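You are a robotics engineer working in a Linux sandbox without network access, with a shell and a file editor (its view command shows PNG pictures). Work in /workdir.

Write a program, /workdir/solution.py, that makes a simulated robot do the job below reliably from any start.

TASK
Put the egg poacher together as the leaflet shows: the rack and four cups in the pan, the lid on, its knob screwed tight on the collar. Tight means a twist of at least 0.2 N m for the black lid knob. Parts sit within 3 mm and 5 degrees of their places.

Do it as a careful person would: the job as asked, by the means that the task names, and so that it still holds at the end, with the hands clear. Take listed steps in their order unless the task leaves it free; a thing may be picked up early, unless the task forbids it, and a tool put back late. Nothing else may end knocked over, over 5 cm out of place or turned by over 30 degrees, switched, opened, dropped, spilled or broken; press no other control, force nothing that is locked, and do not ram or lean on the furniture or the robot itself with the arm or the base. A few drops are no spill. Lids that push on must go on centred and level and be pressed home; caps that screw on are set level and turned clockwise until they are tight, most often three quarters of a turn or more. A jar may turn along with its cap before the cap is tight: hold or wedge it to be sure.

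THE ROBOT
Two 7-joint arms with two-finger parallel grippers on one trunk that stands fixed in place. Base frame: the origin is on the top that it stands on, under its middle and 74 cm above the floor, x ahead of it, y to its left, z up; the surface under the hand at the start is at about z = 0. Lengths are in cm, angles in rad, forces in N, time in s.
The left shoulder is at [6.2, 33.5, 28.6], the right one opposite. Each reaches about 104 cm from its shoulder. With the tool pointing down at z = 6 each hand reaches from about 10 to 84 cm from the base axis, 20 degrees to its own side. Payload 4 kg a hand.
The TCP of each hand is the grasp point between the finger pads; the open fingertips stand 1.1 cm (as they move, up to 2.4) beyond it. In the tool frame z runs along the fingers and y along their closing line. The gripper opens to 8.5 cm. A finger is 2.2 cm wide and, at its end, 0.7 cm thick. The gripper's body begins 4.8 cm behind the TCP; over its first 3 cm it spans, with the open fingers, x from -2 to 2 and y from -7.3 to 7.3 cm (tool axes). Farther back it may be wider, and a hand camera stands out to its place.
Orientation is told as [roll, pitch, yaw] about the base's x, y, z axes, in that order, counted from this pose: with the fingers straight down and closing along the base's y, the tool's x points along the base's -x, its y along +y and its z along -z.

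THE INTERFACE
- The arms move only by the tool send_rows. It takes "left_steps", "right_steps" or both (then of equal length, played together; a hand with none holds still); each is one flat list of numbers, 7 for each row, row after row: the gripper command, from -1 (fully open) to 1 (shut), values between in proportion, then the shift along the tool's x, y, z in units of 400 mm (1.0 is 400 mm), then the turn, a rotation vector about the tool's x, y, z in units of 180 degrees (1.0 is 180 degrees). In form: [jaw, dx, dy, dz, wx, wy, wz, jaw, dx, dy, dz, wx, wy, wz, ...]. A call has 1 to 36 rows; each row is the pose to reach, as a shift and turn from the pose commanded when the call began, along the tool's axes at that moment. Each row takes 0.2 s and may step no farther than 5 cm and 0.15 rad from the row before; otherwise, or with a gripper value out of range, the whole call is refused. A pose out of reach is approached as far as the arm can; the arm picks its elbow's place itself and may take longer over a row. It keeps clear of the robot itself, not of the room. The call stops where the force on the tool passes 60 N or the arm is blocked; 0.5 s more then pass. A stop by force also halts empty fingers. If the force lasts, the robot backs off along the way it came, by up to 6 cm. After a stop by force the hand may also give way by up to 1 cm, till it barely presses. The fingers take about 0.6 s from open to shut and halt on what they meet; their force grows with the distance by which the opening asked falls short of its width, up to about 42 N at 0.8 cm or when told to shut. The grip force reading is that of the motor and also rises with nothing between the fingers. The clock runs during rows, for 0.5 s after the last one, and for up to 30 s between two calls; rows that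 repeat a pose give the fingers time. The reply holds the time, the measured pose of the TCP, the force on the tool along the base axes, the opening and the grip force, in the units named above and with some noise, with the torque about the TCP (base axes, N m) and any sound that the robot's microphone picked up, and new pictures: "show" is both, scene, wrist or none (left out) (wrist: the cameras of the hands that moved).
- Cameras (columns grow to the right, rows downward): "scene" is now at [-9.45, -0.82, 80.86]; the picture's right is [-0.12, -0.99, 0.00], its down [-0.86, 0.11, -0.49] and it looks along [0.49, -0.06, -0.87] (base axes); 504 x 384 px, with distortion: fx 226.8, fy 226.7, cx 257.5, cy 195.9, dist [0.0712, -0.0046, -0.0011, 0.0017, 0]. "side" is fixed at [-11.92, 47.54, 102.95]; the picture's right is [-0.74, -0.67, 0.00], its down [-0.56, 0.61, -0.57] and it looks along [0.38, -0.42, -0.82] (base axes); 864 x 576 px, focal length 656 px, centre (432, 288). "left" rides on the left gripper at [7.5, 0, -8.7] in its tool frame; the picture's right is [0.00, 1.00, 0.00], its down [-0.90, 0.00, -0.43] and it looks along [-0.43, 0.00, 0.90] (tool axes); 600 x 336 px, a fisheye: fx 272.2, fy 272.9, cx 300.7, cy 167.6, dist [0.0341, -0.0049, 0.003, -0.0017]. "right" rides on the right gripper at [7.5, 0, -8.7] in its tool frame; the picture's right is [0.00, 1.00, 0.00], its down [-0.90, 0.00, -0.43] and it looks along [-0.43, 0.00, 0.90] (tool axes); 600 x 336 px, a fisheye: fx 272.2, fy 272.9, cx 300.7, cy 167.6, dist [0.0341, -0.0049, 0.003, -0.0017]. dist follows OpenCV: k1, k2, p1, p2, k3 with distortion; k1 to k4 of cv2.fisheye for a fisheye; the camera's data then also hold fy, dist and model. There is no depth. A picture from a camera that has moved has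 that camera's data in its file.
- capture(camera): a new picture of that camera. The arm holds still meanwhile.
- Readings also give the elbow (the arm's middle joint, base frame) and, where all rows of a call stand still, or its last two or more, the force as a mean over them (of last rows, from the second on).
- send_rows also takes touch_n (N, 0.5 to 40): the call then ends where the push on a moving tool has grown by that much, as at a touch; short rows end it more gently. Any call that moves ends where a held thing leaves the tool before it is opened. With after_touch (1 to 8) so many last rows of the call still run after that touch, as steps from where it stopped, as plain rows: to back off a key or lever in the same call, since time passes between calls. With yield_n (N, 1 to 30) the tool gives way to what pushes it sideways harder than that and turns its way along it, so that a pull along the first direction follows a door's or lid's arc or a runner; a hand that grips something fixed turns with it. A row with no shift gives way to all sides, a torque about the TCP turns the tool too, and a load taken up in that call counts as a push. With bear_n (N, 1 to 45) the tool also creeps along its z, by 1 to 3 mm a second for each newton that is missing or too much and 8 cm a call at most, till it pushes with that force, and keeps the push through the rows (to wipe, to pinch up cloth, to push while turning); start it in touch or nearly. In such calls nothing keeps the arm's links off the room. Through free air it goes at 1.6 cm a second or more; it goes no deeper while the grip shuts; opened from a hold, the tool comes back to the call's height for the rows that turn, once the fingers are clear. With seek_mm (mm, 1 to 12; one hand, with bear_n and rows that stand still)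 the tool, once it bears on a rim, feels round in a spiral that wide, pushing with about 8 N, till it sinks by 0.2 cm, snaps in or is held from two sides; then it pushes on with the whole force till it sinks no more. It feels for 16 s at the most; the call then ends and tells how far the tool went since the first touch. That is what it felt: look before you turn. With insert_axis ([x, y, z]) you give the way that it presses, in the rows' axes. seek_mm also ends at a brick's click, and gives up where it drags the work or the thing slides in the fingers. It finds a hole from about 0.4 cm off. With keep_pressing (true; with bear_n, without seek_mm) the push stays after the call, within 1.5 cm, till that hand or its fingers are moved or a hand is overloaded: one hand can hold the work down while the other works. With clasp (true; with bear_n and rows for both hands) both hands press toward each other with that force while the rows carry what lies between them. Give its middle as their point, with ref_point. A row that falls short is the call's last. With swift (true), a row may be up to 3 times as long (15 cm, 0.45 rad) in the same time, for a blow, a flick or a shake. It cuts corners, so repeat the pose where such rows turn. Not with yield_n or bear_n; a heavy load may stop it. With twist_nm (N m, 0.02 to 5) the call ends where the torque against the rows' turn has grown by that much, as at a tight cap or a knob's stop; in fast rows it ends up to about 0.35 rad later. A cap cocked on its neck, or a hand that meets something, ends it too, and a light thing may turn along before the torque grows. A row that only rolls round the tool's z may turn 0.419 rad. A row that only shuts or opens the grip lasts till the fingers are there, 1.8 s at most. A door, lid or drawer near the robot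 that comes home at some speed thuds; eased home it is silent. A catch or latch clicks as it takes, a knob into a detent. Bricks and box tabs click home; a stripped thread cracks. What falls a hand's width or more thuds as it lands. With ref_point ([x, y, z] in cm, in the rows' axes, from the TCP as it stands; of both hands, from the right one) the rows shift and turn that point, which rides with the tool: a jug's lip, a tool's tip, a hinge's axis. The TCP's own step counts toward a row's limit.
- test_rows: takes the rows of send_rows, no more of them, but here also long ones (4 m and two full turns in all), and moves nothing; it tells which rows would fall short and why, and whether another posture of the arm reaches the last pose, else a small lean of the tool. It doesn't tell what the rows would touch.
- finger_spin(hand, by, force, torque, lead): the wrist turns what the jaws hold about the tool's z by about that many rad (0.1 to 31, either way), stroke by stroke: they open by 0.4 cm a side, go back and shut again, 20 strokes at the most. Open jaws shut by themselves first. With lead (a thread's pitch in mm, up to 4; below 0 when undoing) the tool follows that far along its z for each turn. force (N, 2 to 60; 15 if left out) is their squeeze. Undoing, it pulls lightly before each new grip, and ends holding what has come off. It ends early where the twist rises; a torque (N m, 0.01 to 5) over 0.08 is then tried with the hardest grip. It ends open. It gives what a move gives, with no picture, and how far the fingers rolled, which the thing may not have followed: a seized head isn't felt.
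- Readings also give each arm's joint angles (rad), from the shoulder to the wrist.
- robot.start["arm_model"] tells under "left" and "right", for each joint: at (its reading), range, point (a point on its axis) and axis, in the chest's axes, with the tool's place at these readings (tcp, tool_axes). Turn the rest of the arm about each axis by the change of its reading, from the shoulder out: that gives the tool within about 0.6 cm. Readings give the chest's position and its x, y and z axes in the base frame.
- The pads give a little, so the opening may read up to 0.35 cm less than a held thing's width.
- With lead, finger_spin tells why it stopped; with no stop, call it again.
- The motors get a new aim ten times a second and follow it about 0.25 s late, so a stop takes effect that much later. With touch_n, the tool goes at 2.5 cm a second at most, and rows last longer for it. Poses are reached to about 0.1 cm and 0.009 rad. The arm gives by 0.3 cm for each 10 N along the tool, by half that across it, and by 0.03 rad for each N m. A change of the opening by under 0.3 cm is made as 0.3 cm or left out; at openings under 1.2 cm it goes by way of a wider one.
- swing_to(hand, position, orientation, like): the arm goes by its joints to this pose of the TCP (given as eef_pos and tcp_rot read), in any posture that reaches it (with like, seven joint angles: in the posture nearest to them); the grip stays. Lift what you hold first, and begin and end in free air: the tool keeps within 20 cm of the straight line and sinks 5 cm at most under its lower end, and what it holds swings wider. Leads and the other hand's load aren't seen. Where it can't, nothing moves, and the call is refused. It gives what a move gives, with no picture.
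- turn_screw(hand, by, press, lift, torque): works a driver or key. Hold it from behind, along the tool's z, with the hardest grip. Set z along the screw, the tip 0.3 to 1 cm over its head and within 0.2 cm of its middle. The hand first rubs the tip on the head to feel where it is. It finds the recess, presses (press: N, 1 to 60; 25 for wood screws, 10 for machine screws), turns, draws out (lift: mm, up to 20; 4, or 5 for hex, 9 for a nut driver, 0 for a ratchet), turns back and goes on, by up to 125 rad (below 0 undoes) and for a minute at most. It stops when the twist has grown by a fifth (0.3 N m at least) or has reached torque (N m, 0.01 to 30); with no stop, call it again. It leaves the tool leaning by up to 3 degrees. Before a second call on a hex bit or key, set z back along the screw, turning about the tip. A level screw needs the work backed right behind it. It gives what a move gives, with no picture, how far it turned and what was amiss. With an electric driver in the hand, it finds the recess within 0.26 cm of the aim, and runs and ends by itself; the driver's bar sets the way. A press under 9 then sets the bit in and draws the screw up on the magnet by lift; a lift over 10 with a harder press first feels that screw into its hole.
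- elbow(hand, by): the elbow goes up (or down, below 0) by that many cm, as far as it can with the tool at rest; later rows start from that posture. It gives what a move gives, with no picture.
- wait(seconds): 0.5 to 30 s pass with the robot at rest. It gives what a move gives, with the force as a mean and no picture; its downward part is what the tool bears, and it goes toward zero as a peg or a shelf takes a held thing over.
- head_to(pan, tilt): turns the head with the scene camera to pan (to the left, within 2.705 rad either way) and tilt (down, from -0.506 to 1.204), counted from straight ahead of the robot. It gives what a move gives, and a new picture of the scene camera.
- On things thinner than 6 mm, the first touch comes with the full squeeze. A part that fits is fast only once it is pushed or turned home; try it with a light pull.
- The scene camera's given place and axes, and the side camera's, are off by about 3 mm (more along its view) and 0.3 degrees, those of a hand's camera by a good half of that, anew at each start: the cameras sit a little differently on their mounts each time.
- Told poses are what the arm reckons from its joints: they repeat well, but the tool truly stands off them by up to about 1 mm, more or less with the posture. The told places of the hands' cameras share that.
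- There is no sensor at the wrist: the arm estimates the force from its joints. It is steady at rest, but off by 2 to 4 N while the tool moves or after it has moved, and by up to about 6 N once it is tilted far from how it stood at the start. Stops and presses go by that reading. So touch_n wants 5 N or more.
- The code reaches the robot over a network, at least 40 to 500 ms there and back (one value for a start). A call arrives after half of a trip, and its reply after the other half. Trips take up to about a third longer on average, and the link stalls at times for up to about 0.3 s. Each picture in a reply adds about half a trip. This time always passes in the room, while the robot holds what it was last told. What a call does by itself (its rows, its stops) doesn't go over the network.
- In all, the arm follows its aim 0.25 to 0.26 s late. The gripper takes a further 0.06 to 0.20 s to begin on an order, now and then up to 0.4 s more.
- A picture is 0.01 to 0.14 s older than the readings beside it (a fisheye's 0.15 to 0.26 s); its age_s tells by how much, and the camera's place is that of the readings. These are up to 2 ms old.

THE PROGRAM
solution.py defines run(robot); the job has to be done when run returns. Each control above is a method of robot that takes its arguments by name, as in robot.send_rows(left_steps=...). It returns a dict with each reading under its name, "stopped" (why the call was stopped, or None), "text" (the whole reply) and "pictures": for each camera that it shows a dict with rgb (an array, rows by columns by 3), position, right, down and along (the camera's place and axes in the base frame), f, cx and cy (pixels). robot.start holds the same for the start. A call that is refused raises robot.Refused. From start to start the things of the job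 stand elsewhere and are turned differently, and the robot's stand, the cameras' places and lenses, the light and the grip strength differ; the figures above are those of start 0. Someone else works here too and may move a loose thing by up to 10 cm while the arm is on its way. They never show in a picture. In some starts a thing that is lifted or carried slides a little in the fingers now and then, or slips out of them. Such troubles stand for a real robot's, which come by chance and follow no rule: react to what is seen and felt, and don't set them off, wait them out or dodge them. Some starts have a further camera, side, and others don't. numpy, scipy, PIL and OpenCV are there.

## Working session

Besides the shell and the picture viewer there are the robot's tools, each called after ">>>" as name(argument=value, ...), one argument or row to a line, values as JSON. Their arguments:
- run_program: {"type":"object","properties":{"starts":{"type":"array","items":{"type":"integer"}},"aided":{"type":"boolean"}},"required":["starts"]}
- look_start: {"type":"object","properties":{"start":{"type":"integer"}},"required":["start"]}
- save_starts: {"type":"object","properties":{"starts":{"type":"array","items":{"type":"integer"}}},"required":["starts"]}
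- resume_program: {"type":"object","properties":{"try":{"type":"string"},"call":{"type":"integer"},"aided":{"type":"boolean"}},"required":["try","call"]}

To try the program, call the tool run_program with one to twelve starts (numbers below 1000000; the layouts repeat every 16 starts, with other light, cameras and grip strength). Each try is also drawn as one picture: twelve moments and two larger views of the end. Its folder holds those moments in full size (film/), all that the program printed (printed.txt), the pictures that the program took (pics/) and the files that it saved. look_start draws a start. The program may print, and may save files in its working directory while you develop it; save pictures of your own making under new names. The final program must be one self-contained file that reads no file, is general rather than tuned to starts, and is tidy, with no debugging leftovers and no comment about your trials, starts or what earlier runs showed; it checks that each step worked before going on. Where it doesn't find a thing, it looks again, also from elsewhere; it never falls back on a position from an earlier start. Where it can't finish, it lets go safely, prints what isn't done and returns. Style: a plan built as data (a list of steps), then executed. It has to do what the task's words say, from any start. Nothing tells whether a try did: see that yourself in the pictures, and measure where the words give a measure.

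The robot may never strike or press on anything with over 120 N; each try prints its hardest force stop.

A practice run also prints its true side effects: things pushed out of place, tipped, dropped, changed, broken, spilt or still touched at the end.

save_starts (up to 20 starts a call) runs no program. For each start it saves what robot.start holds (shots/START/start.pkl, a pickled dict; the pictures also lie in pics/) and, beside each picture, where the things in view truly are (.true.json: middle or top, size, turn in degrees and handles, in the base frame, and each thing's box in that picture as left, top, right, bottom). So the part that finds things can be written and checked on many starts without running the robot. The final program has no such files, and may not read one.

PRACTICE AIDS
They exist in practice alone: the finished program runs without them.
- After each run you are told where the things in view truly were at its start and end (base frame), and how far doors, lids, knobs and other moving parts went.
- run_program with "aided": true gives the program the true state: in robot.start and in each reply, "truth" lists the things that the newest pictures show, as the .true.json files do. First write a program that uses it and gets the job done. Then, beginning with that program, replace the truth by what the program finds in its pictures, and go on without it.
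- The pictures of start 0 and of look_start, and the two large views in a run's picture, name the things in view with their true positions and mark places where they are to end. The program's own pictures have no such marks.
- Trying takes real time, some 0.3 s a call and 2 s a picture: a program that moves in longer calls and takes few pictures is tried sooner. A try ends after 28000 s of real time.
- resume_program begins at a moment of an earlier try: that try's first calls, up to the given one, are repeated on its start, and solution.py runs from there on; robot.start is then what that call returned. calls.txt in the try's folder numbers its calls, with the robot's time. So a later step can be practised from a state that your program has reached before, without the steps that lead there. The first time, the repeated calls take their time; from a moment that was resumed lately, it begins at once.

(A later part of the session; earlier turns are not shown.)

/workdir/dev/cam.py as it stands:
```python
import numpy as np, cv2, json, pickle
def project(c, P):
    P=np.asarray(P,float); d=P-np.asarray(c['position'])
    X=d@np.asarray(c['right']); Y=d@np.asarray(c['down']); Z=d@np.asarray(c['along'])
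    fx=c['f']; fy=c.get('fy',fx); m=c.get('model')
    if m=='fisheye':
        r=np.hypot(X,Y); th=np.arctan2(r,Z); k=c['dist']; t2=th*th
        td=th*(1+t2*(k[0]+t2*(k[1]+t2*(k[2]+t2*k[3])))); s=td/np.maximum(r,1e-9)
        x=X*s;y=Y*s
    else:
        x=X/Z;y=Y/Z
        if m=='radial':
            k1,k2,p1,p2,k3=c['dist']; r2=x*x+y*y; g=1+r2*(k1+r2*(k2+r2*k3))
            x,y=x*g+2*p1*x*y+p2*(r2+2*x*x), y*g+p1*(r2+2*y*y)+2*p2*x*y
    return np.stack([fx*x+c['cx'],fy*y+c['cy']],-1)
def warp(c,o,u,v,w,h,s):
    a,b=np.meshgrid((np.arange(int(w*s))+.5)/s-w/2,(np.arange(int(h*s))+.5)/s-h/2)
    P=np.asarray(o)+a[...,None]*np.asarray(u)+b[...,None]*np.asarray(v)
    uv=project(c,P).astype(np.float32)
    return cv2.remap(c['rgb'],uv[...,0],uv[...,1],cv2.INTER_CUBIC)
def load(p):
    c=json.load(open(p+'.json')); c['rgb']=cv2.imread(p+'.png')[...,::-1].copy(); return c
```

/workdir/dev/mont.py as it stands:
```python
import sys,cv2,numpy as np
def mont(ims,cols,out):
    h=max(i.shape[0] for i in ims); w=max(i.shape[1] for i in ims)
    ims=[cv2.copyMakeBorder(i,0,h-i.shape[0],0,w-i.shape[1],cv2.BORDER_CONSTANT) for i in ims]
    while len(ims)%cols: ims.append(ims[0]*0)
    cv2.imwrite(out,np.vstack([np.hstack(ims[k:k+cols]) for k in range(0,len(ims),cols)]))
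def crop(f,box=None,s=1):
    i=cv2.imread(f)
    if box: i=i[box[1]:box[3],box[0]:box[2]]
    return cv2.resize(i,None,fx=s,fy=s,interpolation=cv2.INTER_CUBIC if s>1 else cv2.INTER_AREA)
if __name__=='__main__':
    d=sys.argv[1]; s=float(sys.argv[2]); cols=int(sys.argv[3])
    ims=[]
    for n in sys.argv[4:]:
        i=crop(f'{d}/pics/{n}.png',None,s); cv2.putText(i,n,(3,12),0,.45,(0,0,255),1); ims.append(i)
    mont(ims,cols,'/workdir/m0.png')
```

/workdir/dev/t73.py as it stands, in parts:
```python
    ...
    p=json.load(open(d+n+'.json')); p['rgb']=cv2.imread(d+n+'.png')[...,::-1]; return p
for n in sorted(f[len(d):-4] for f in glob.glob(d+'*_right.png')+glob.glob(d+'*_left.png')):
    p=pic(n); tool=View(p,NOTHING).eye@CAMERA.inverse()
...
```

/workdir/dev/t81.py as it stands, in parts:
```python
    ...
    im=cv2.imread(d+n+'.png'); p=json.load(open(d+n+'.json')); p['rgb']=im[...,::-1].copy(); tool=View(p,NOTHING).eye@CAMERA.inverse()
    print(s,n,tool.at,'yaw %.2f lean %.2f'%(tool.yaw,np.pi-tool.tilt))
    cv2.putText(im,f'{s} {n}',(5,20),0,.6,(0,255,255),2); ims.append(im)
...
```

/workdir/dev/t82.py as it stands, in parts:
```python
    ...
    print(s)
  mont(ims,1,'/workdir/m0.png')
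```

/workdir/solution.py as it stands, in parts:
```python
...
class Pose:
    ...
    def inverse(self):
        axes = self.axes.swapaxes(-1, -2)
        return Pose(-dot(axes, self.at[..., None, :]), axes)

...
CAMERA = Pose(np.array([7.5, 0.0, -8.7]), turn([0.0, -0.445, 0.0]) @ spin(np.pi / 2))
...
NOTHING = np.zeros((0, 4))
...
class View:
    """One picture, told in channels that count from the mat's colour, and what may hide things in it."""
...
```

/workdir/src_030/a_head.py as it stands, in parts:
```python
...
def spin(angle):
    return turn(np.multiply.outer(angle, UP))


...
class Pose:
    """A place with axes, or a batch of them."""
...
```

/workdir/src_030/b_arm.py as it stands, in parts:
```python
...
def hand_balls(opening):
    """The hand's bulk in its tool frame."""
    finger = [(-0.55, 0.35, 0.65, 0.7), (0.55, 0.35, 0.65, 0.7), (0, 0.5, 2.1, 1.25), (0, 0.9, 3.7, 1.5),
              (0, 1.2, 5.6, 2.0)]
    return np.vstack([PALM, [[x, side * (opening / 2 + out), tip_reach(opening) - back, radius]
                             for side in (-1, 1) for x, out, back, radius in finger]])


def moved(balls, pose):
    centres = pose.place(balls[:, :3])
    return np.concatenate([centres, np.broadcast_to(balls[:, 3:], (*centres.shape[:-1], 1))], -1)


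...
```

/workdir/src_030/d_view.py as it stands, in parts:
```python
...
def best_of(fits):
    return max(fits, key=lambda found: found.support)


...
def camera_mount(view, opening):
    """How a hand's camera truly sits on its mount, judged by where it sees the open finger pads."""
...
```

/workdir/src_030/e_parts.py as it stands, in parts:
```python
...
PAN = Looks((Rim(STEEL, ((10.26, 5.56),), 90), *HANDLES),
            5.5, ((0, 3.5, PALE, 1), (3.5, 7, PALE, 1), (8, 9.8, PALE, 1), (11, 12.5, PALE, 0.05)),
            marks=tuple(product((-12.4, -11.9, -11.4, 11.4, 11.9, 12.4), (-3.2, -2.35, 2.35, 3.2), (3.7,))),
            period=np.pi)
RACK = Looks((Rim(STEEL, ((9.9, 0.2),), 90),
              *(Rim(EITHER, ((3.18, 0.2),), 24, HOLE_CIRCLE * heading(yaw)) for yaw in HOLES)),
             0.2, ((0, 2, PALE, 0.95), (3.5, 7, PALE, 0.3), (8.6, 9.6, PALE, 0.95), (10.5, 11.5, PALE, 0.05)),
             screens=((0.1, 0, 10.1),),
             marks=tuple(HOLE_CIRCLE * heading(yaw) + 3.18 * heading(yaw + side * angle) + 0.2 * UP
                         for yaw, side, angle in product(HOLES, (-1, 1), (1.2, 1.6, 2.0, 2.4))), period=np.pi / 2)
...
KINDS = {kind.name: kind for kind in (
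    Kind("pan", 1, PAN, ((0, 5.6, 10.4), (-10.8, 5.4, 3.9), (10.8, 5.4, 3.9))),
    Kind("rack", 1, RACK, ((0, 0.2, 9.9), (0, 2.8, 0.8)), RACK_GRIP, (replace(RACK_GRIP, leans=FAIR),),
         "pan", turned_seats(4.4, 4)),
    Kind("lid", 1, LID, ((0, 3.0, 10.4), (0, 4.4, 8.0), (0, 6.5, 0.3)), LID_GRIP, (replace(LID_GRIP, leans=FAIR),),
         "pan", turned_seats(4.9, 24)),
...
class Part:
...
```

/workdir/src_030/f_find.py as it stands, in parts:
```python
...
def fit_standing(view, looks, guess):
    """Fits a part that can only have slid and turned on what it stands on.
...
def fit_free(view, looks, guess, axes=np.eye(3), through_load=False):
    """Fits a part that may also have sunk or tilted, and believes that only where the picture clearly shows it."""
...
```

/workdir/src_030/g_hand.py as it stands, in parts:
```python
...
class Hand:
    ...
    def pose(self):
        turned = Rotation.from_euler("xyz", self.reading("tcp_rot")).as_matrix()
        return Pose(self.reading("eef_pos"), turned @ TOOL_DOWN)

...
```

>>> run_program(
  starts=[188,189,190,191,192,193,194,195,196,197,198,199],
)

```text
start 188: the program ran to its end; ended at 846 s after 412 calls; force stops 0; side effects: none; picture: runs/030_start188/film.png
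truly, at the start (base frame, cm): poacher pan middle [35.4, 9.4, 2.8], turned -90.0 degrees; poacher rack middle [43.4, 36.9, 1.4], turned -70.0 degrees; poaching cup middle [9.2, 22.0, 2.3], turned 23.0 degrees; poaching cup middle [17.2, 37.5, 2.3], turned 179.0 degrees; poaching cup middle [28.0, 42.8, 2.3], turned -60.0 degrees; poaching cup middle [14.5, 0.9, 2.3], turned 173.0 degrees; glass poacher lid middle [43.2, -20.7, 3.3], turned -83.0 degrees; steel lid collar middle [15.5, -13.2, 0.5], turned 62.0 degrees; black lid knob middle [12.1, -22.1, 1.4], turned -100.0 degrees; egg poacher leaflet middle [66.8, 9.4, 13.3], turned -90.0 degrees
truly, at the end (base frame, cm): poacher pan middle [35.4, 9.4, 2.8], turned -90.0 degrees; poacher rack middle [35.4, 9.5, 5.8], turned -89.0 degrees; poaching cup middle [31.7, 5.6, 4.4], turned -135.0 degrees; poaching cup middle [39.3, 13.2, 4.4], turned 44.0 degrees; poaching cup middle [39.1, 5.6, 4.4], turned -45.0 degrees; poaching cup middle [31.8, 13.1, 4.4], turned 135.0 degrees; glass poacher lid middle [35.5, 9.3, 8.2], turned -11.0 degrees; steel lid collar middle [35.5, 9.3, 9.7], turned 99.0 degrees; black lid knob middle [35.5, 9.3, 11.6], turned -38.0 degrees
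put the lid on: the lid slipped out of the fingers
The egg poacher is put together.

start 189: the program ran to its end; ended at 630 s after 341 calls; force stops 0; side effects: none; picture: runs/030_start189/film.png
truly, at the start (base frame, cm): poacher pan middle [38.2, -1.0, 2.8], turned -175.0 degrees; poacher rack middle [43.4, 26.9, 1.4], turned -70.0 degrees; poaching cup middle [16.9, 8.5, 2.3], turned 13.0 degrees; poaching cup middle [23.7, 31.3, 2.3], turned 41.0 degrees; poaching cup middle [38.7, 49.6, 2.3], turned 16.0 degrees; poaching cup middle [23.0, -25.6, 2.3], turned -98.0 degrees; glass poacher lid middle [42.8, -26.6, 3.3], turned -80.0 degrees; steel lid collar middle [25.0, -34.8, 0.5], turned -105.0 degrees; black lid knob middle [17.7, -35.5, 1.4], turned 36.0 degrees; egg poacher leaflet middle [66.8, -0.6, 13.3], turned -90.0 degrees
truly, at the end (base frame, cm): poacher pan middle [38.3, -1.0, 2.8], turned -176.0 degrees; poacher rack middle [38.3, -1.1, 5.8], turned -175.0 degrees; poaching cup middle [34.2, 2.5, 4.4], turned 139.0 degrees; poaching cup middle [41.8, 3.1, 4.4], turned 49.0 degrees; poaching cup middle [42.3, -4.6, 4.4], turned -40.0 degrees; poaching cup middle [34.8, -5.1, 4.4], turned -131.0 degrees; glass poacher lid middle [38.3, -1.1, 8.2], turned -4.0 degrees; steel lid collar middle [38.4, -1.1, 9.7], turned -14.0 degrees; black lid knob middle [38.3, -1.1, 11.6], turned 25.0 degrees
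set cup 3 into the rack: the cup has been moved
The egg poacher is put together.

start 190: the program ran to its end; ended at 645 s after 368 calls; force stops 0; side effects: none; picture: runs/030_start190/film.png
truly, at the start (base frame, cm): poacher pan middle [39.0, -21.6, 2.8], turned 178.0 degrees; poacher rack middle [39.4, 3.9, 1.4], turned -94.0 degrees; poaching cup middle [12.2, -16.0, 2.3], turned -34.0 degrees; poaching cup middle [13.7, 4.7, 2.3], turned 57.0 degrees; poaching cup middle [15.1, 20.4, 2.3], turned -138.0 degrees; poaching cup middle [18.4, -40.0, 2.3], turned -18.0 degrees; glass poacher lid middle [39.3, -47.9, 3.3], turned -91.0 degrees; steel lid collar middle [16.6, -64.5, 0.5], turned -24.0 degrees; black lid knob middle [32.7, -64.5, 1.4], turned -137.0 degrees; egg poacher leaflet middle [65.7, -18.9, 13.3], turned -87.0 degrees
truly, at the end (base frame, cm): poacher pan middle [39.1, -21.7, 2.8], turned 179.0 degrees; poacher rack middle [39.1, -21.7, 5.8], turned -93.0 degrees; poaching cup middle [35.2, -25.3, 4.4], turned -134.0 degrees; poaching cup middle [42.9, -18.0, 4.4], turned 45.0 degrees; poaching cup middle [42.7, -25.5, 4.4], turned -45.0 degrees; poaching cup middle [35.5, -17.8, 4.4], turned 133.0 degrees; glass poacher lid middle [39.2, -21.9, 8.2], turned 19.0 degrees; steel lid collar middle [39.2, -21.8, 9.7], turned 63.0 degrees; black lid knob middle [39.2, -21.9, 11.6], turned -155.0 degrees
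set cup 4 into the rack: the cup has been moved
The egg poacher is put together.

start 191: the program ran to its end; ended at 828 s after 421 calls; force stops 0; side effects: none; picture: runs/030_start191/film.png
truly, at the start (base frame, cm): poacher pan middle [36.3, -10.0, 2.8], turned -2.0 degrees; poacher rack middle [55.9, 23.2, 1.4], turned 93.0 degrees; poaching cup middle [34.9, 7.5, 2.3], turned -8.0 degrees; poaching cup middle [17.2, 8.0, 2.3], turned 6.0 degrees; poaching cup middle [11.3, 21.8, 2.3], turned -48.0 degrees; poaching cup middle [13.5, -21.8, 2.3], turned 67.0 degrees; glass poacher lid middle [44.7, -40.9, 3.3], turned -90.0 degrees; steel lid collar middle [29.0, -48.0, 0.5], turned -41.0 degrees; black lid knob middle [29.0, -41.3, 1.4], turned -164.0 degrees; egg poacher leaflet middle [66.8, -10.6, 13.3], turned -90.0 degrees
truly, at the end (base frame, cm): poacher pan middle [36.4, -10.1, 2.8], turned -2.0 degrees; poacher rack middle [36.4, -10.2, 5.8], turned 88.0 degrees; poaching cup middle [40.0, -14.1, 4.4], turned -48.0 degrees; poaching cup middle [40.2, -6.6, 4.4], turned 43.0 degrees; poaching cup middle [32.4, -13.8, 4.4], turned -136.0 degrees; poaching cup middle [32.7, -6.2, 4.4], turned 133.0 degrees; glass poacher lid middle [36.4, -10.3, 8.2], turned -25.0 degrees; steel lid collar middle [36.3, -10.3, 9.7], turned 93.0 degrees; black lid knob middle [36.4, -10.3, 11.6], turned -175.0 degrees
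set the rack into the pan: the pan is not where it was
set the rack into the pan: the pan is not where it was
The egg poacher is put together.

start 192: the program ran to its end; ended at 763 s after 390 calls; force stops 0; side effects: none; picture: runs/030_start192/film.png
truly, at the start (base frame, cm): poacher pan middle [38.8, -15.4, 2.8], turned 89.0 degrees; poacher rack middle [46.3, 29.9, 1.4], turned 144.0 degrees; poaching cup middle [39.5, 6.2, 2.3], turned 22.0 degrees; poaching cup middle [11.2, 9.3, 2.3], turned 80.0 degrees; poaching cup middle [18.5, 24.5, 2.3], turned 46.0 degrees; poaching cup middle [11.2, -17.4, 2.3], turned 110.0 degrees; glass poacher lid middle [52.2, -46.9, 3.3], turned -74.0 degrees; steel lid collar middle [16.5, -30.0, 0.5], turned -70.0 degrees; black lid knob middle [29.8, -38.3, 1.4], turned 166.0 degrees; egg poacher leaflet middle [65.6, -10.1, 13.3], turned -88.0 degrees
truly, at the end (base frame, cm): poacher pan middle [38.9, -15.3, 2.8], turned 90.0 degrees; poacher rack middle [39.0, -15.4, 5.8], turned 90.0 degrees; poaching cup middle [42.8, -19.2, 4.4], turned -45.0 degrees; poaching cup middle [35.2, -11.5, 4.4], turned 135.0 degrees; poaching cup middle [42.8, -11.7, 4.4], turned 44.0 degrees; poaching cup middle [35.2, -19.2, 4.4], turned -136.0 degrees; glass poacher lid middle [39.1, -15.3, 8.2], turned 18.0 degrees; steel lid collar middle [39.1, -15.3, 9.7], turned -53.0 degrees; black lid knob middle [39.1, -15.3, 11.6], turned 142.0 degrees
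set cup 4 into the rack: the cup slipped out of the fingers
set cup 4 into the rack: the cup slipped out of the fingers
The egg poacher is put together.

start 193: the program ran to its end; ended at 641 s after 382 calls; force stops 0; side effects: none; picture: runs/030_start193/film.png
truly, at the start (base frame, cm): poacher pan middle [35.4, -20.6, 2.8], turned -90.0 degrees; poacher rack middle [42.6, 6.8, 1.4], turned -81.0 degrees; poaching cup middle [8.4, -12.0, 2.3], turned 35.0 degrees; poaching cup middle [24.5, 9.8, 2.3], turned -99.0 degrees; poaching cup middle [14.7, 22.8, 2.3], turned 0.0 degrees; poaching cup middle [18.9, -10.6, 2.3], turned -93.0 degrees; glass poacher lid middle [43.7, -51.3, 3.3], turned -86.0 degrees; steel lid collar middle [28.5, -38.9, 0.5], turned 169.0 degrees; black lid knob middle [13.8, -28.5, 1.4], turned -114.0 degrees; egg poacher leaflet middle [66.8, -20.6, 13.3], turned -90.0 degrees
truly, at the end (base frame, cm): poacher pan middle [35.3, -20.7, 2.8], turned -90.0 degrees; poacher rack middle [35.3, -20.8, 5.8], turned -180.0 degrees; poaching cup middle [39.1, -17.0, 4.4], turned 44.0 degrees; poaching cup middle [39.1, -24.5, 4.4], turned -44.0 degrees; poaching cup middle [31.5, -16.9, 4.4], turned 135.0 degrees; poaching cup middle [31.6, -24.5, 4.4], turned -135.0 degrees; glass poacher lid middle [35.2, -20.9, 8.2], turned 40.0 degrees; steel lid collar middle [35.2, -20.8, 9.7], turned 159.0 degrees; black lid knob middle [35.2, -20.9, 11.6], turned -89.0 degrees
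set cup 4 into the rack: the cup slipped out of the fingers
The egg poacher is put together.

start 194: the program ran to its end; ended at 668 s after 350 calls; force stops 0; side effects: none; picture: runs/030_start194/film.png
truly, at the start (base frame, cm): poacher pan middle [39.9, -9.7, 2.8], turned -178.0 degrees; poacher rack middle [44.4, 13.9, 1.4], turned -90.0 degrees; poaching cup middle [15.8, -2.0, 2.3], turned 6.0 degrees; poaching cup middle [7.6, 15.8, 2.3], turned 51.0 degrees; poaching cup middle [27.2, 31.2, 2.3], turned -17.0 degrees; poaching cup middle [26.7, -31.1, 2.3], turned -6.0 degrees; glass poacher lid middle [44.6, -42.6, 3.3], turned -92.0 degrees; steel lid collar middle [16.8, -38.7, 0.5], turned 94.0 degrees; black lid knob middle [16.3, -27.8, 1.4], turned -69.0 degrees; egg poacher leaflet middle [66.8, -10.6, 13.3], turned -90.0 degrees
truly, at the end (base frame, cm): poacher pan middle [40.1, -9.8, 2.8], turned -177.0 degrees; poacher rack middle [40.1, -9.8, 5.8], turned -177.0 degrees; poaching cup middle [36.5, -13.7, 4.4], turned -132.0 degrees; poaching cup middle [36.1, -6.2, 4.4], turned 138.0 degrees; poaching cup middle [44.2, -13.4, 4.4], turned -42.0 degrees; poaching cup middle [43.8, -6.0, 4.4], turned 48.0 degrees; glass poacher lid middle [40.1, -9.9, 8.2], turned -98.0 degrees; steel lid collar middle [40.1, -9.9, 9.7], turned 106.0 degrees; black lid knob middle [40.1, -9.9, 11.6], turned -74.0 degrees
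set cup 1 into the rack: the cup is not where it was
The egg poacher is put together.

start 195: the program ran to its end; ended at 576 s after 332 calls; force stops 0; side effects: none; picture: runs/030_start195/film.png
truly, at the start (base frame, cm): poacher pan middle [38.0, -16.7, 2.8], turned -178.0 degrees; poacher rack middle [43.6, 10.9, 1.4], turned -79.0 degrees; poaching cup middle [24.3, 2.3, 2.3], turned 2.0 degrees; poaching cup middle [14.7, 15.7, 2.3], turned -105.0 degrees; poaching cup middle [16.5, 27.7, 2.3], turned -65.0 degrees; poaching cup middle [14.5, -19.2, 2.3], turned -77.0 degrees; glass poacher lid middle [43.0, -43.4, 3.3], turned -95.0 degrees; steel lid collar middle [32.2, -60.0, 0.5], turned -128.0 degrees; black lid knob middle [19.1, -52.1, 1.4], turned -104.0 degrees; egg poacher leaflet middle [66.8, -15.6, 13.3], turned -90.0 degrees
truly, at the end (base frame, cm): poacher pan middle [38.0, -16.8, 2.8], turned -178.0 degrees; poacher rack middle [38.1, -16.8, 5.8], turned -88.0 degrees; poaching cup middle [42.0, -20.4, 4.4], turned -42.0 degrees; poaching cup middle [34.5, -20.7, 4.4], turned -132.0 degrees; poaching cup middle [41.7, -12.9, 4.4], turned 47.0 degrees; poaching cup middle [34.2, -13.2, 4.4], turned 137.0 degrees; glass poacher lid middle [38.1, -16.9, 8.2], turned -85.0 degrees; steel lid collar middle [38.1, -17.0, 9.7], turned 16.0 degrees; black lid knob middle [38.1, -16.9, 11.6], turned -114.0 degrees
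The egg poacher is put together.

start 196: the program ran to its end; ended at 583 s after 346 calls; force stops 0; side effects: none; picture: runs/030_start196/film.png
truly, at the start (base frame, cm): poacher pan middle [35.4, 9.4, 2.8], turned -90.0 degrees; poacher rack middle [43.4, 36.9, 1.4], turned -70.0 degrees; poaching cup middle [15.7, 22.4, 2.3], turned -7.0 degrees; poaching cup middle [21.5, 38.2, 2.3], turned 54.0 degrees; poaching cup middle [15.9, 57.4, 2.3], turned -65.0 degrees; poaching cup middle [17.4, -1.5, 2.3], turned -31.0 degrees; glass poacher lid middle [47.9, -30.6, 3.3], turned -151.0 degrees; steel lid collar middle [16.5, -14.0, 0.5], turned 17.0 degrees; black lid knob middle [29.4, -25.0, 1.4], turned 51.0 degrees; egg poacher leaflet middle [66.8, 9.4, 13.3], turned -90.0 degrees
truly, at the end (base frame, cm): poacher pan middle [35.5, 9.5, 2.8], turned -90.0 degrees; poacher rack middle [35.5, 9.4, 5.8], turned -90.0 degrees; poaching cup middle [31.7, 5.5, 4.4], turned -135.0 degrees; poaching cup middle [31.7, 13.3, 4.4], turned 135.0 degrees; poaching cup middle [39.3, 5.7, 4.4], turned -45.0 degrees; poaching cup middle [39.3, 13.2, 4.4], turned 45.0 degrees; glass poacher lid middle [35.6, 9.4, 8.2], turned -41.0 degrees; steel lid collar middle [35.6, 9.3, 9.7], turned 97.0 degrees; black lid knob middle [35.6, 9.4, 11.6], turned 104.0 degrees
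The egg poacher is put together.

start 197: the program ran to its end; ended at 615 s after 368 calls; force stops 0; side effects: none; picture: runs/030_start197/film.png
truly, at the start (base frame, cm): poacher pan middle [38.9, 9.6, 2.8], turned -89.0 degrees; poacher rack middle [44.9, 46.1, 1.4], turned 177.0 degrees; poaching cup middle [8.5, 15.0, 2.3], turned 108.0 degrees; poaching cup middle [17.8, 35.8, 2.3], turned 118.0 degrees; poaching cup middle [26.4, 60.7, 2.3], turned 42.0 degrees; poaching cup middle [16.5, -2.2, 2.3], turned 145.0 degrees; glass poacher lid middle [38.0, -18.7, 3.3], turned -88.0 degrees; steel lid collar middle [21.7, -19.1, 0.5], turned -119.0 degrees; black lid knob middle [35.4, -34.4, 1.4], turned -108.0 degrees; egg poacher leaflet middle [66.6, 6.1, 13.3], turned -91.0 degrees
truly, at the end (base frame, cm): poacher pan middle [39.0, 9.5, 2.8], turned -89.0 degrees; poacher rack middle [39.1, 9.5, 5.8], turned -179.0 degrees; poaching cup middle [35.2, 13.3, 4.4], turned 135.0 degrees; poaching cup middle [42.8, 5.7, 4.4], turned -44.0 degrees; poaching cup middle [42.9, 13.2, 4.4], turned 45.0 degrees; poaching cup middle [35.4, 5.7, 4.4], turned -134.0 degrees; glass poacher lid middle [39.2, 9.4, 8.2], turned -87.0 degrees; steel lid collar middle [39.1, 9.4, 9.7], turned -42.0 degrees; black lid knob middle [39.2, 9.4, 11.6], turned -46.0 degrees
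The egg poacher is put together.

start 198: the program ran to its end; ended at 730 s after 396 calls; force stops 0; side effects: none; picture: runs/030_start198/film.png
truly, at the start (base frame, cm): poacher pan middle [35.4, 4.4, 2.8], turned -90.0 degrees; poacher rack middle [43.4, 31.9, 1.4], turned -70.0 degrees; poaching cup middle [22.6, 24.5, 2.3], turned -9.0 degrees; poaching cup middle [16.1, 8.9, 2.3], turned 20.0 degrees; poaching cup middle [20.0, 38.0, 2.3], turned -162.0 degrees; poaching cup middle [9.7, -19.0, 2.3], turned -117.0 degrees; glass poacher lid middle [36.3, -37.3, 3.3], turned 167.0 degrees; steel lid collar middle [25.0, -15.7, 0.5], turned -9.0 degrees; black lid knob middle [10.9, 0.6, 1.4], turned 2.0 degrees; egg poacher leaflet middle [66.8, 4.4, 13.3], turned -90.0 degrees
truly, at the end (base frame, cm): poacher pan middle [35.5, 4.2, 2.8], turned -91.0 degrees; poacher rack middle [35.5, 4.3, 5.8], turned -91.0 degrees; poaching cup middle [39.3, 8.0, 4.4], turned 44.0 degrees; poaching cup middle [39.2, 0.4, 4.4], turned -46.0 degrees; poaching cup middle [31.8, 8.1, 4.4], turned 134.0 degrees; poaching cup middle [31.7, 0.5, 4.4], turned -136.0 degrees; glass poacher lid middle [35.5, 4.1, 8.2], turned 171.0 degrees; steel lid collar middle [35.5, 4.1, 9.7], turned 39.0 degrees; black lid knob middle [35.5, 4.1, 11.6], turned 40.0 degrees
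The egg poacher is put together.

start 199: the program ran to its end; ended at 570 s after 339 calls; force stops 0; side effects: none; picture: runs/030_start199/film.png
truly, at the start (base frame, cm): poacher pan middle [30.4, -0.6, 2.8], turned -90.0 degrees; poacher rack middle [39.2, 30.5, 1.4], turned -78.0 degrees; poaching cup middle [11.7, -6.5, 2.3], turned -156.0 degrees; poaching cup middle [21.0, 19.8, 2.3], turned 29.0 degrees; poaching cup middle [19.6, 36.4, 2.3], turned -3.0 degrees; poaching cup middle [12.9, -20.1, 2.3], turned 133.0 degrees; glass poacher lid middle [37.8, -30.7, 3.3], turned -91.0 degrees; steel lid collar middle [19.0, -37.6, 0.5], turned -96.0 degrees; black lid knob middle [23.2, -19.0, 1.4], turned -20.0 degrees; egg poacher leaflet middle [61.8, -0.6, 13.3], turned -90.0 degrees
truly, at the end (base frame, cm): poacher pan middle [30.5, -0.6, 2.8], turned -89.0 degrees; poacher rack middle [30.5, -0.6, 5.8], turned -90.0 degrees; poaching cup middle [26.7, -4.3, 4.4], turned -134.0 degrees; poaching cup middle [34.3, -4.3, 4.4], turned -44.0 degrees; poaching cup middle [34.2, 3.3, 4.4], turned 45.0 degrees; poaching cup middle [26.6, 3.3, 4.4], turned 136.0 degrees; glass poacher lid middle [30.5, -0.5, 8.2], turned -87.0 degrees; steel lid collar middle [30.5, -0.5, 9.7], turned -123.0 degrees; black lid knob middle [30.5, -0.5, 11.6], turned -5.0 degrees
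The egg poacher is put together.
```

View /workdir/runs/030_start188/film.png

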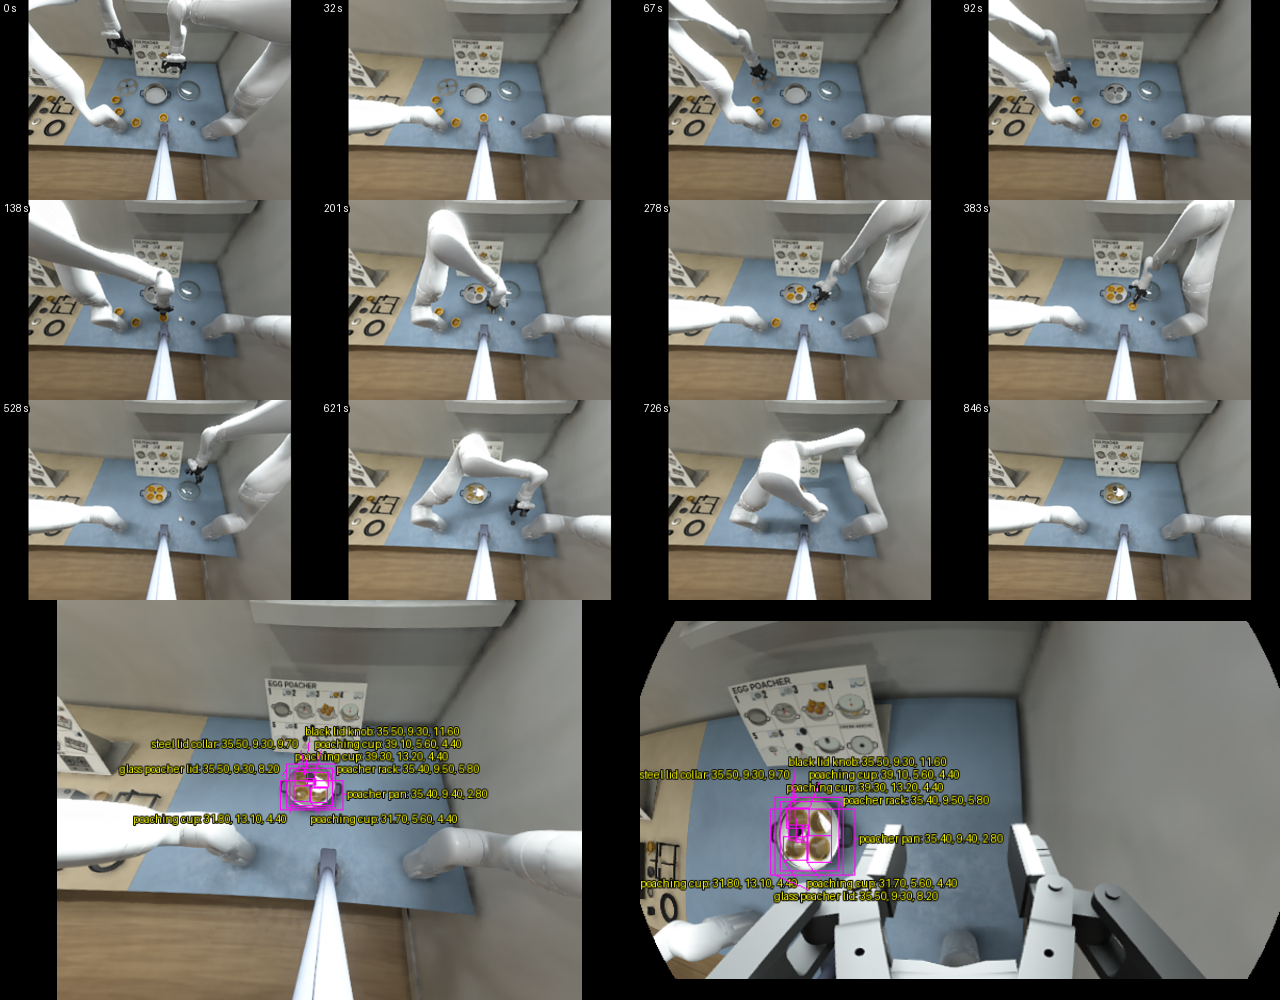

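```bash
cd /workdir/dev; export OMP_NUM_THREADS=1 OPENBLAS_NUM_THREADS=1; python3 - <<'EOF'
from L import *
d='/workdir/runs/030_start191/pics/'; ims=[]
N=[n for n in sorted(f[len(d):-4] for f in glob.glob(d+'*_right.png')+glob.glob(d+'*_left.png')) if '020'<n<'115'][:12]
for n in N:
    im=cv2.imread(d+n+'.png'); p=json.load(open(d+n+'.json')); p['rgb']=im[...,::-1].copy(); tool=View(p,NOTHING).eye@CAMERA.inverse()
    print(n,tool.at,'yaw %.2f lean %.2f'%(tool.yaw,np.pi-tool.tilt)); cv2.putText(im,n,(5,20),0,.6,(0,255,255),2); ims.append(im)
mont(ims,3,'/workdir/m0.png')
EOF
cd ..; cmp solution.py runs/030_start188/solution.py && echo "solution.py is the one that ran"; grep -n -i "open(\|pickle\|truth\|start [0-9]\|trial\|debug" solution.py
```

```text
026_right [39.44 -9.65 27.64] yaw 0.00 lean 0.00
031_left [57.21 20.29 21.72] yaw -1.04 lean 0.01
038_left [55.85 23.22  7.67] yaw -1.79 lean 0.00
045_left [55.8  23.33  5.5 ] yaw -1.78 lean 0.00
053_left [ 36.4  -10.03   9.98] yaw -1.86 lean 0.01
057_left [ 36.36 -10.01   9.93] yaw -1.86 lean 0.01
064_right [ 39.76 -16.1   20.68] yaw -1.05 lean 0.30
068_right [39.8  -4.49 20.68] yaw 1.05 lean 0.30
072_right [ 29.7  -10.29  20.67] yaw 3.14 lean 0.30
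078_right [ 30.33 -32.9   67.31] yaw 0.00 lean 0.64
080_left [30.29 32.93 67.35] yaw -0.00 lean 0.64
088_left [  1.33 -13.83  20.73] yaw -0.52 lean 0.30
solution.py is the one that ran
```

View /workdir/m0.png

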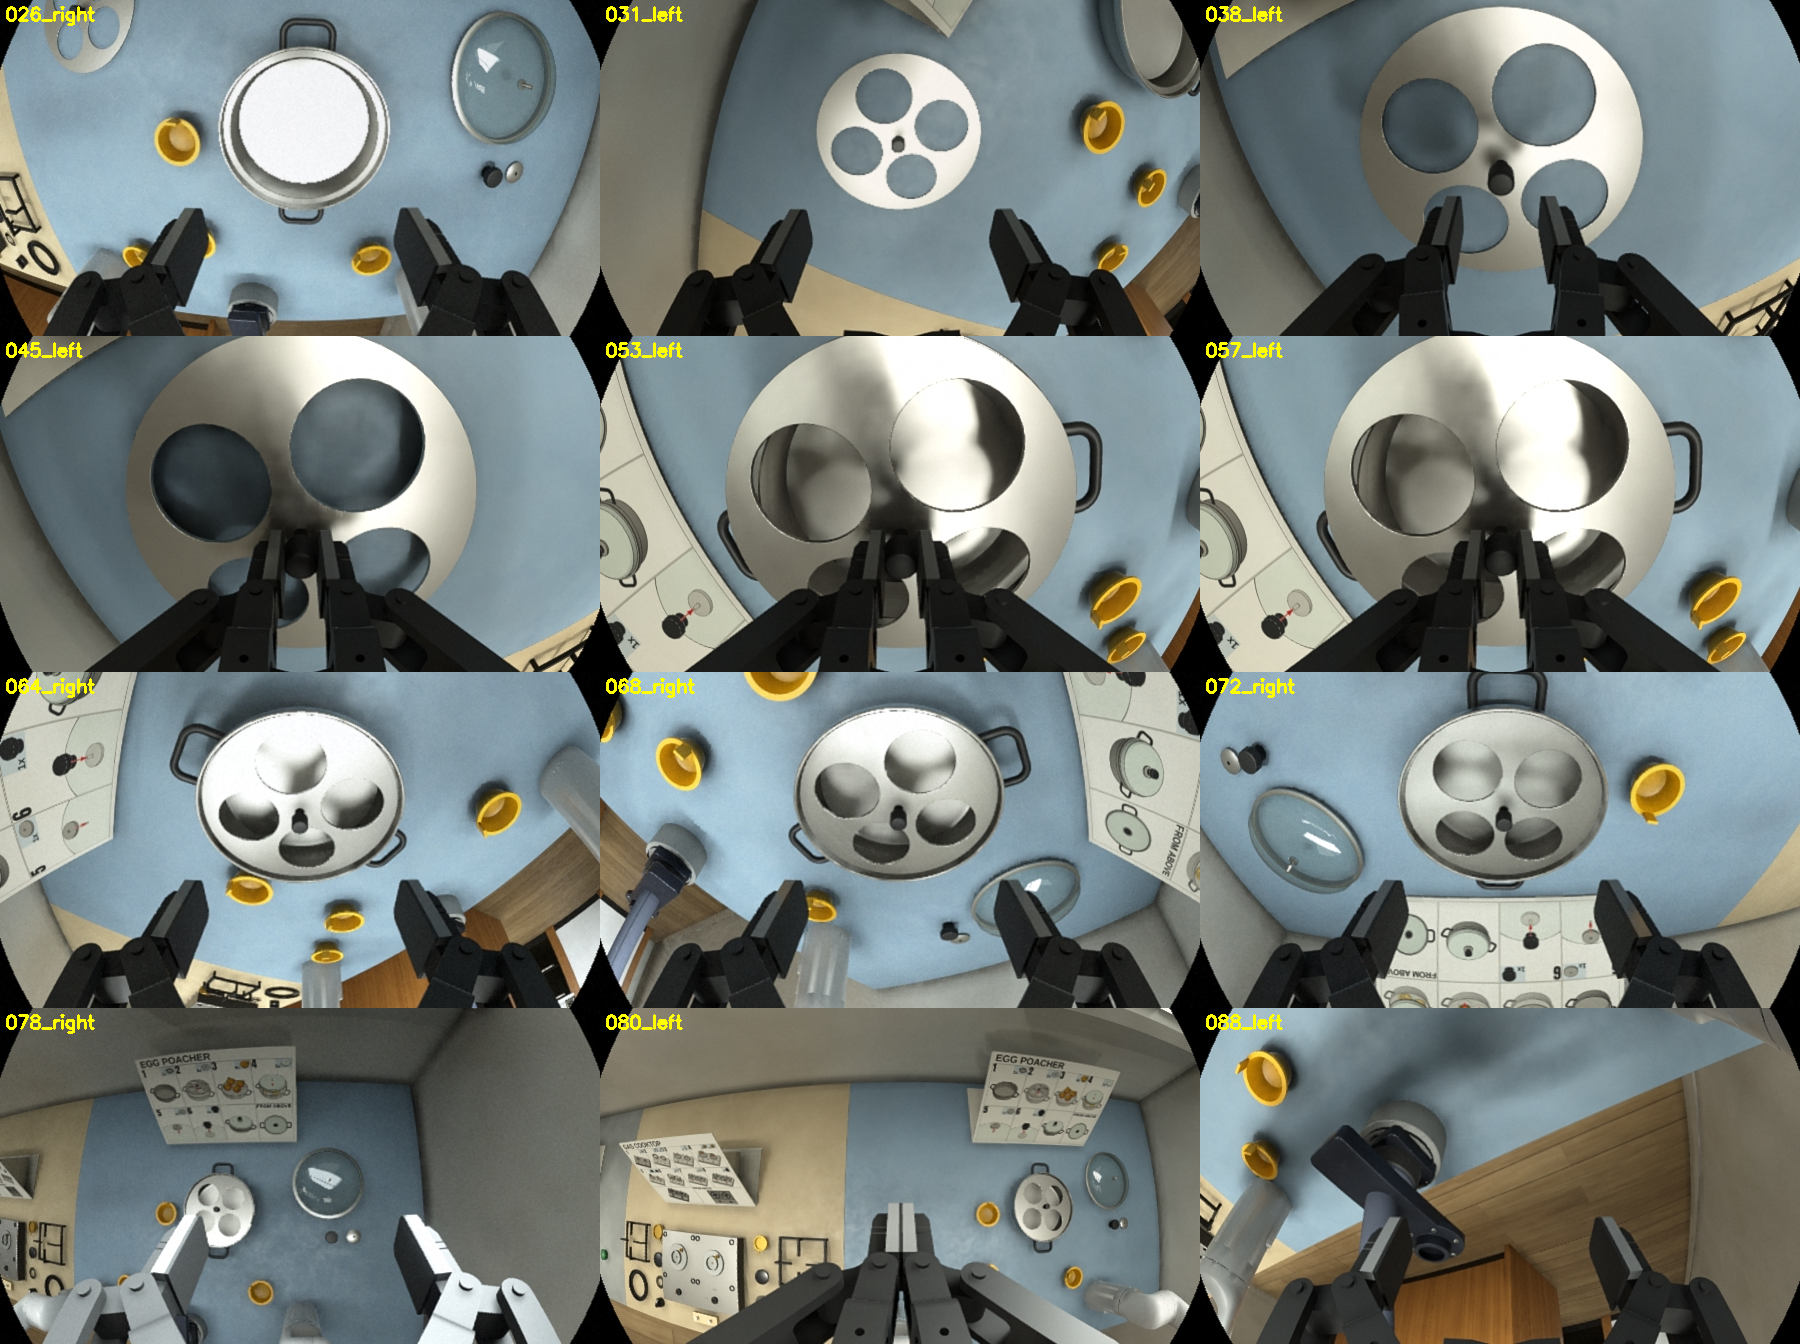

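```bash
cd /workdir/dev; export OMP_NUM_THREADS=1 OPENBLAS_NUM_THREADS=1; sed -n 50,68p ../runs/030_start191/calls.txt | tr '\n' ';'; echo; python3 - <<'EOF'
from L import *
d='/workdir/runs/030_start191/pics/'; ims=[]
def pic(n):
    p=json.load(open(d+n+'.json')); p['rgb']=cv2.imread(d+n+'.png')[...,::-1]; return p
N=[n for n in sorted(f[len(d):-4] for f in glob.glob(d+'*_right.png')+glob.glob(d+'*_left.png')) if '085'<n<'175']
for n in N:
    tool=View(pic(n),NOTHING).eye@CAMERA.inverse(); print(n,tool.at,'yaw %.2f lean %.2f'%(tool.yaw,np.pi-tool.tilt))
m=camera_mount(View(pic('031_left'),NOTHING),8.52).pose; pan=Pose(np.array([36.3,-10.,0]),spin(np.radians(-2)))
for n in ('053_left','057_left'):
    p=pic(n); tool=View(p,NOTHING).eye@CAMERA.inverse(); v=View(p,moved(hand_balls(1.6),tool),m)
    f=best_of(fit_free(v,RACK,Pose(np.array([36.3,-10,6.5])+s*tool.axes[:,0],spin(np.radians(88))),tool.axes,True) for s in (0,-.8,.8)); v.held=Part(KINDS['rack'],f.pose)
    q=fit_standing(v,PAN,pan); print(n,'rack',f.pose.at,'%.2f tilt %.2f'%(f.support,f.pose.tilt),'pan',q.pose.at,'shown %.2f sup %.2f doubt %.3f'%(q.shown,q.support,q.doubt))
EOF
```

```text
50 91.0 s wait;51 91.3 s capture;52 96.5 s swing_to;53 97.9 s wait;54 98.2 s capture;55 104.0 s swing_to;56 105.3 s wait;57 105.6 s capture;58 128.8 s swing_to;59 130.0 s wait;60 130.3 s capture;61 131.7 s wait;62 132.0 s capture;63 133.4 s wait;64 133.7 s capture;65 135.3 s wait;66 135.6 s capture;67 139.4 s swing_to;68 143.3 s swing_to;
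088_left [  1.33 -13.83  20.73] yaw -0.52 lean 0.30
092_left [  2.19 -10.48  20.72] yaw 0.00 lean 0.30
096_left [ -1.15 -12.41  21.64] yaw 2.62 lean 0.30
120_right [36.38 -0.83 25.74] yaw 1.57 lean 0.30
126_left [ 31.68 -18.11  25.8 ] yaw -2.09 lean 0.30
131_right [ 45.51 -10.09  25.75] yaw 0.00 lean 0.30
135_left [45.62 30.01 20.77] yaw 0.00 lean 0.30
139_left [35.58 35.87 20.7 ] yaw 2.10 lean 0.30
142_left [35.56 24.23 20.74] yaw -2.09 lean 0.30
148_left [38.8  30.07  7.59] yaw -0.56 lean 0.01
154_left [38.91 30.03  5.55] yaw -0.54 lean 0.01
160_left [ 36.34 -10.03  10.06] yaw -1.60 lean 0.01
169_left [36.2  -9.85 13.52] yaw -1.59 lean 0.00
173_left [34.66  7.4  16.48] yaw -1.04 lean 0.00
053_left rack [ 36.37 -10.09   6.5 ] 0.94 tilt 0.00 pan [ 36.24 -10.01   0.  ] shown 0.23 sup 0.97 doubt 0.187
057_left rack [ 36.36 -10.23   6.5 ] 0.80 tilt 0.00 pan [ 36.24 -10.01   0.  ] shown 0.23 sup 0.97 doubt 0.188
```

```bash
cd /workdir; sed -n 20,52p runs/030_start191/calls.txt | tr '\n' ';'; echo; ls runs/030_start191/pics/*.png | xargs -n1 basename | head -24 | tr '\n' ' '; ls runs/030_start191/film; cat src/b_arm.py | grep -n "def \|class " | head -30; cat src/c_room.py | sed -n 1,200p | grep -n "def \|class "
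```

```text
20 39.5 s wait;21 39.8 s capture;22 43.0 s swing_to;23 46.3 s swing_to;24 47.6 s wait;25 47.9 s capture;26 52.3 s swing_to;27 53.7 s send_rows;28 57.2 s send_rows;29 58.5 s wait;30 58.9 s capture;31 60.1 s send_rows;32 62.3 s send_rows;33 63.7 s send_rows;34 65.2 s send_rows;35 66.5 s wait;36 66.8 s capture;37 68.4 s send_rows;38 70.1 s swing_to;39 72.8 s swing_to;40 74.1 s send_rows;41 75.4 s wait;42 75.7 s capture;43 77.2 s send_rows;44 78.4 s send_rows;45 79.8 s wait;46 80.1 s capture;47 81.7 s send_rows;48 85.5 s swing_to;49 89.7 s swing_to;50 91.0 s wait;51 91.3 s capture;52 96.5 s swing_to;
000_left.png 000_right.png 000_scene.png 000_side.png 002_scene.png 004_right.png 006_left.png 009_side.png 015_scene.png 017_right.png 019_left.png 022_side.png 026_right.png 031_left.png 038_left.png 045_left.png 053_left.png 057_left.png 064_right.png 068_right.png 072_right.png 076_scene.png 078_right.png 080_left.png 00_0s.png
01_24s.png
02_58s.png
03_82s.png
04_139s.png
05_188s.png
06_282s.png
07_348s.png
08_483s.png
09_596s.png
10_778s.png
11_828s.png
20:def tip_reach(opening):
25:def hand_balls(opening):
33:def moved(balls, pose):
38:def bottom(balls):
42:def angle_about(axis, a, b):
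46:class Arm:
49:    def __init__(self, model, chest):
59:    def forward(self, q):
69:    def follow(self, q, goal, rounds=4):
78:    def within(self, q):
81:    def solve(self, goal, swivel):
106:    def balls(self, q, carried):
111:        def hinge(i, half, radius):
114:        def limb(a, b, *spots):
13:class Room:
21:    def on_mat(self, points, margin):
25:    def from_leaflet(self, points):
30:    def leaflet_balls(self):
34:    def from_furniture(self, points):
39:def clearance(balls, posts):
49:class Space:
59:    def slack(self, q):
75:    def postures(self, goals, rise):
93:class Router:
96:    def __init__(self, space, start, goal, sway):
101:    def passable(self, starts, ends):
116:    def stops_between(self, tips, spread):
129:    def shortened(self, path):
136:    def route(self):xargs: basename: terminated by signal 13
```

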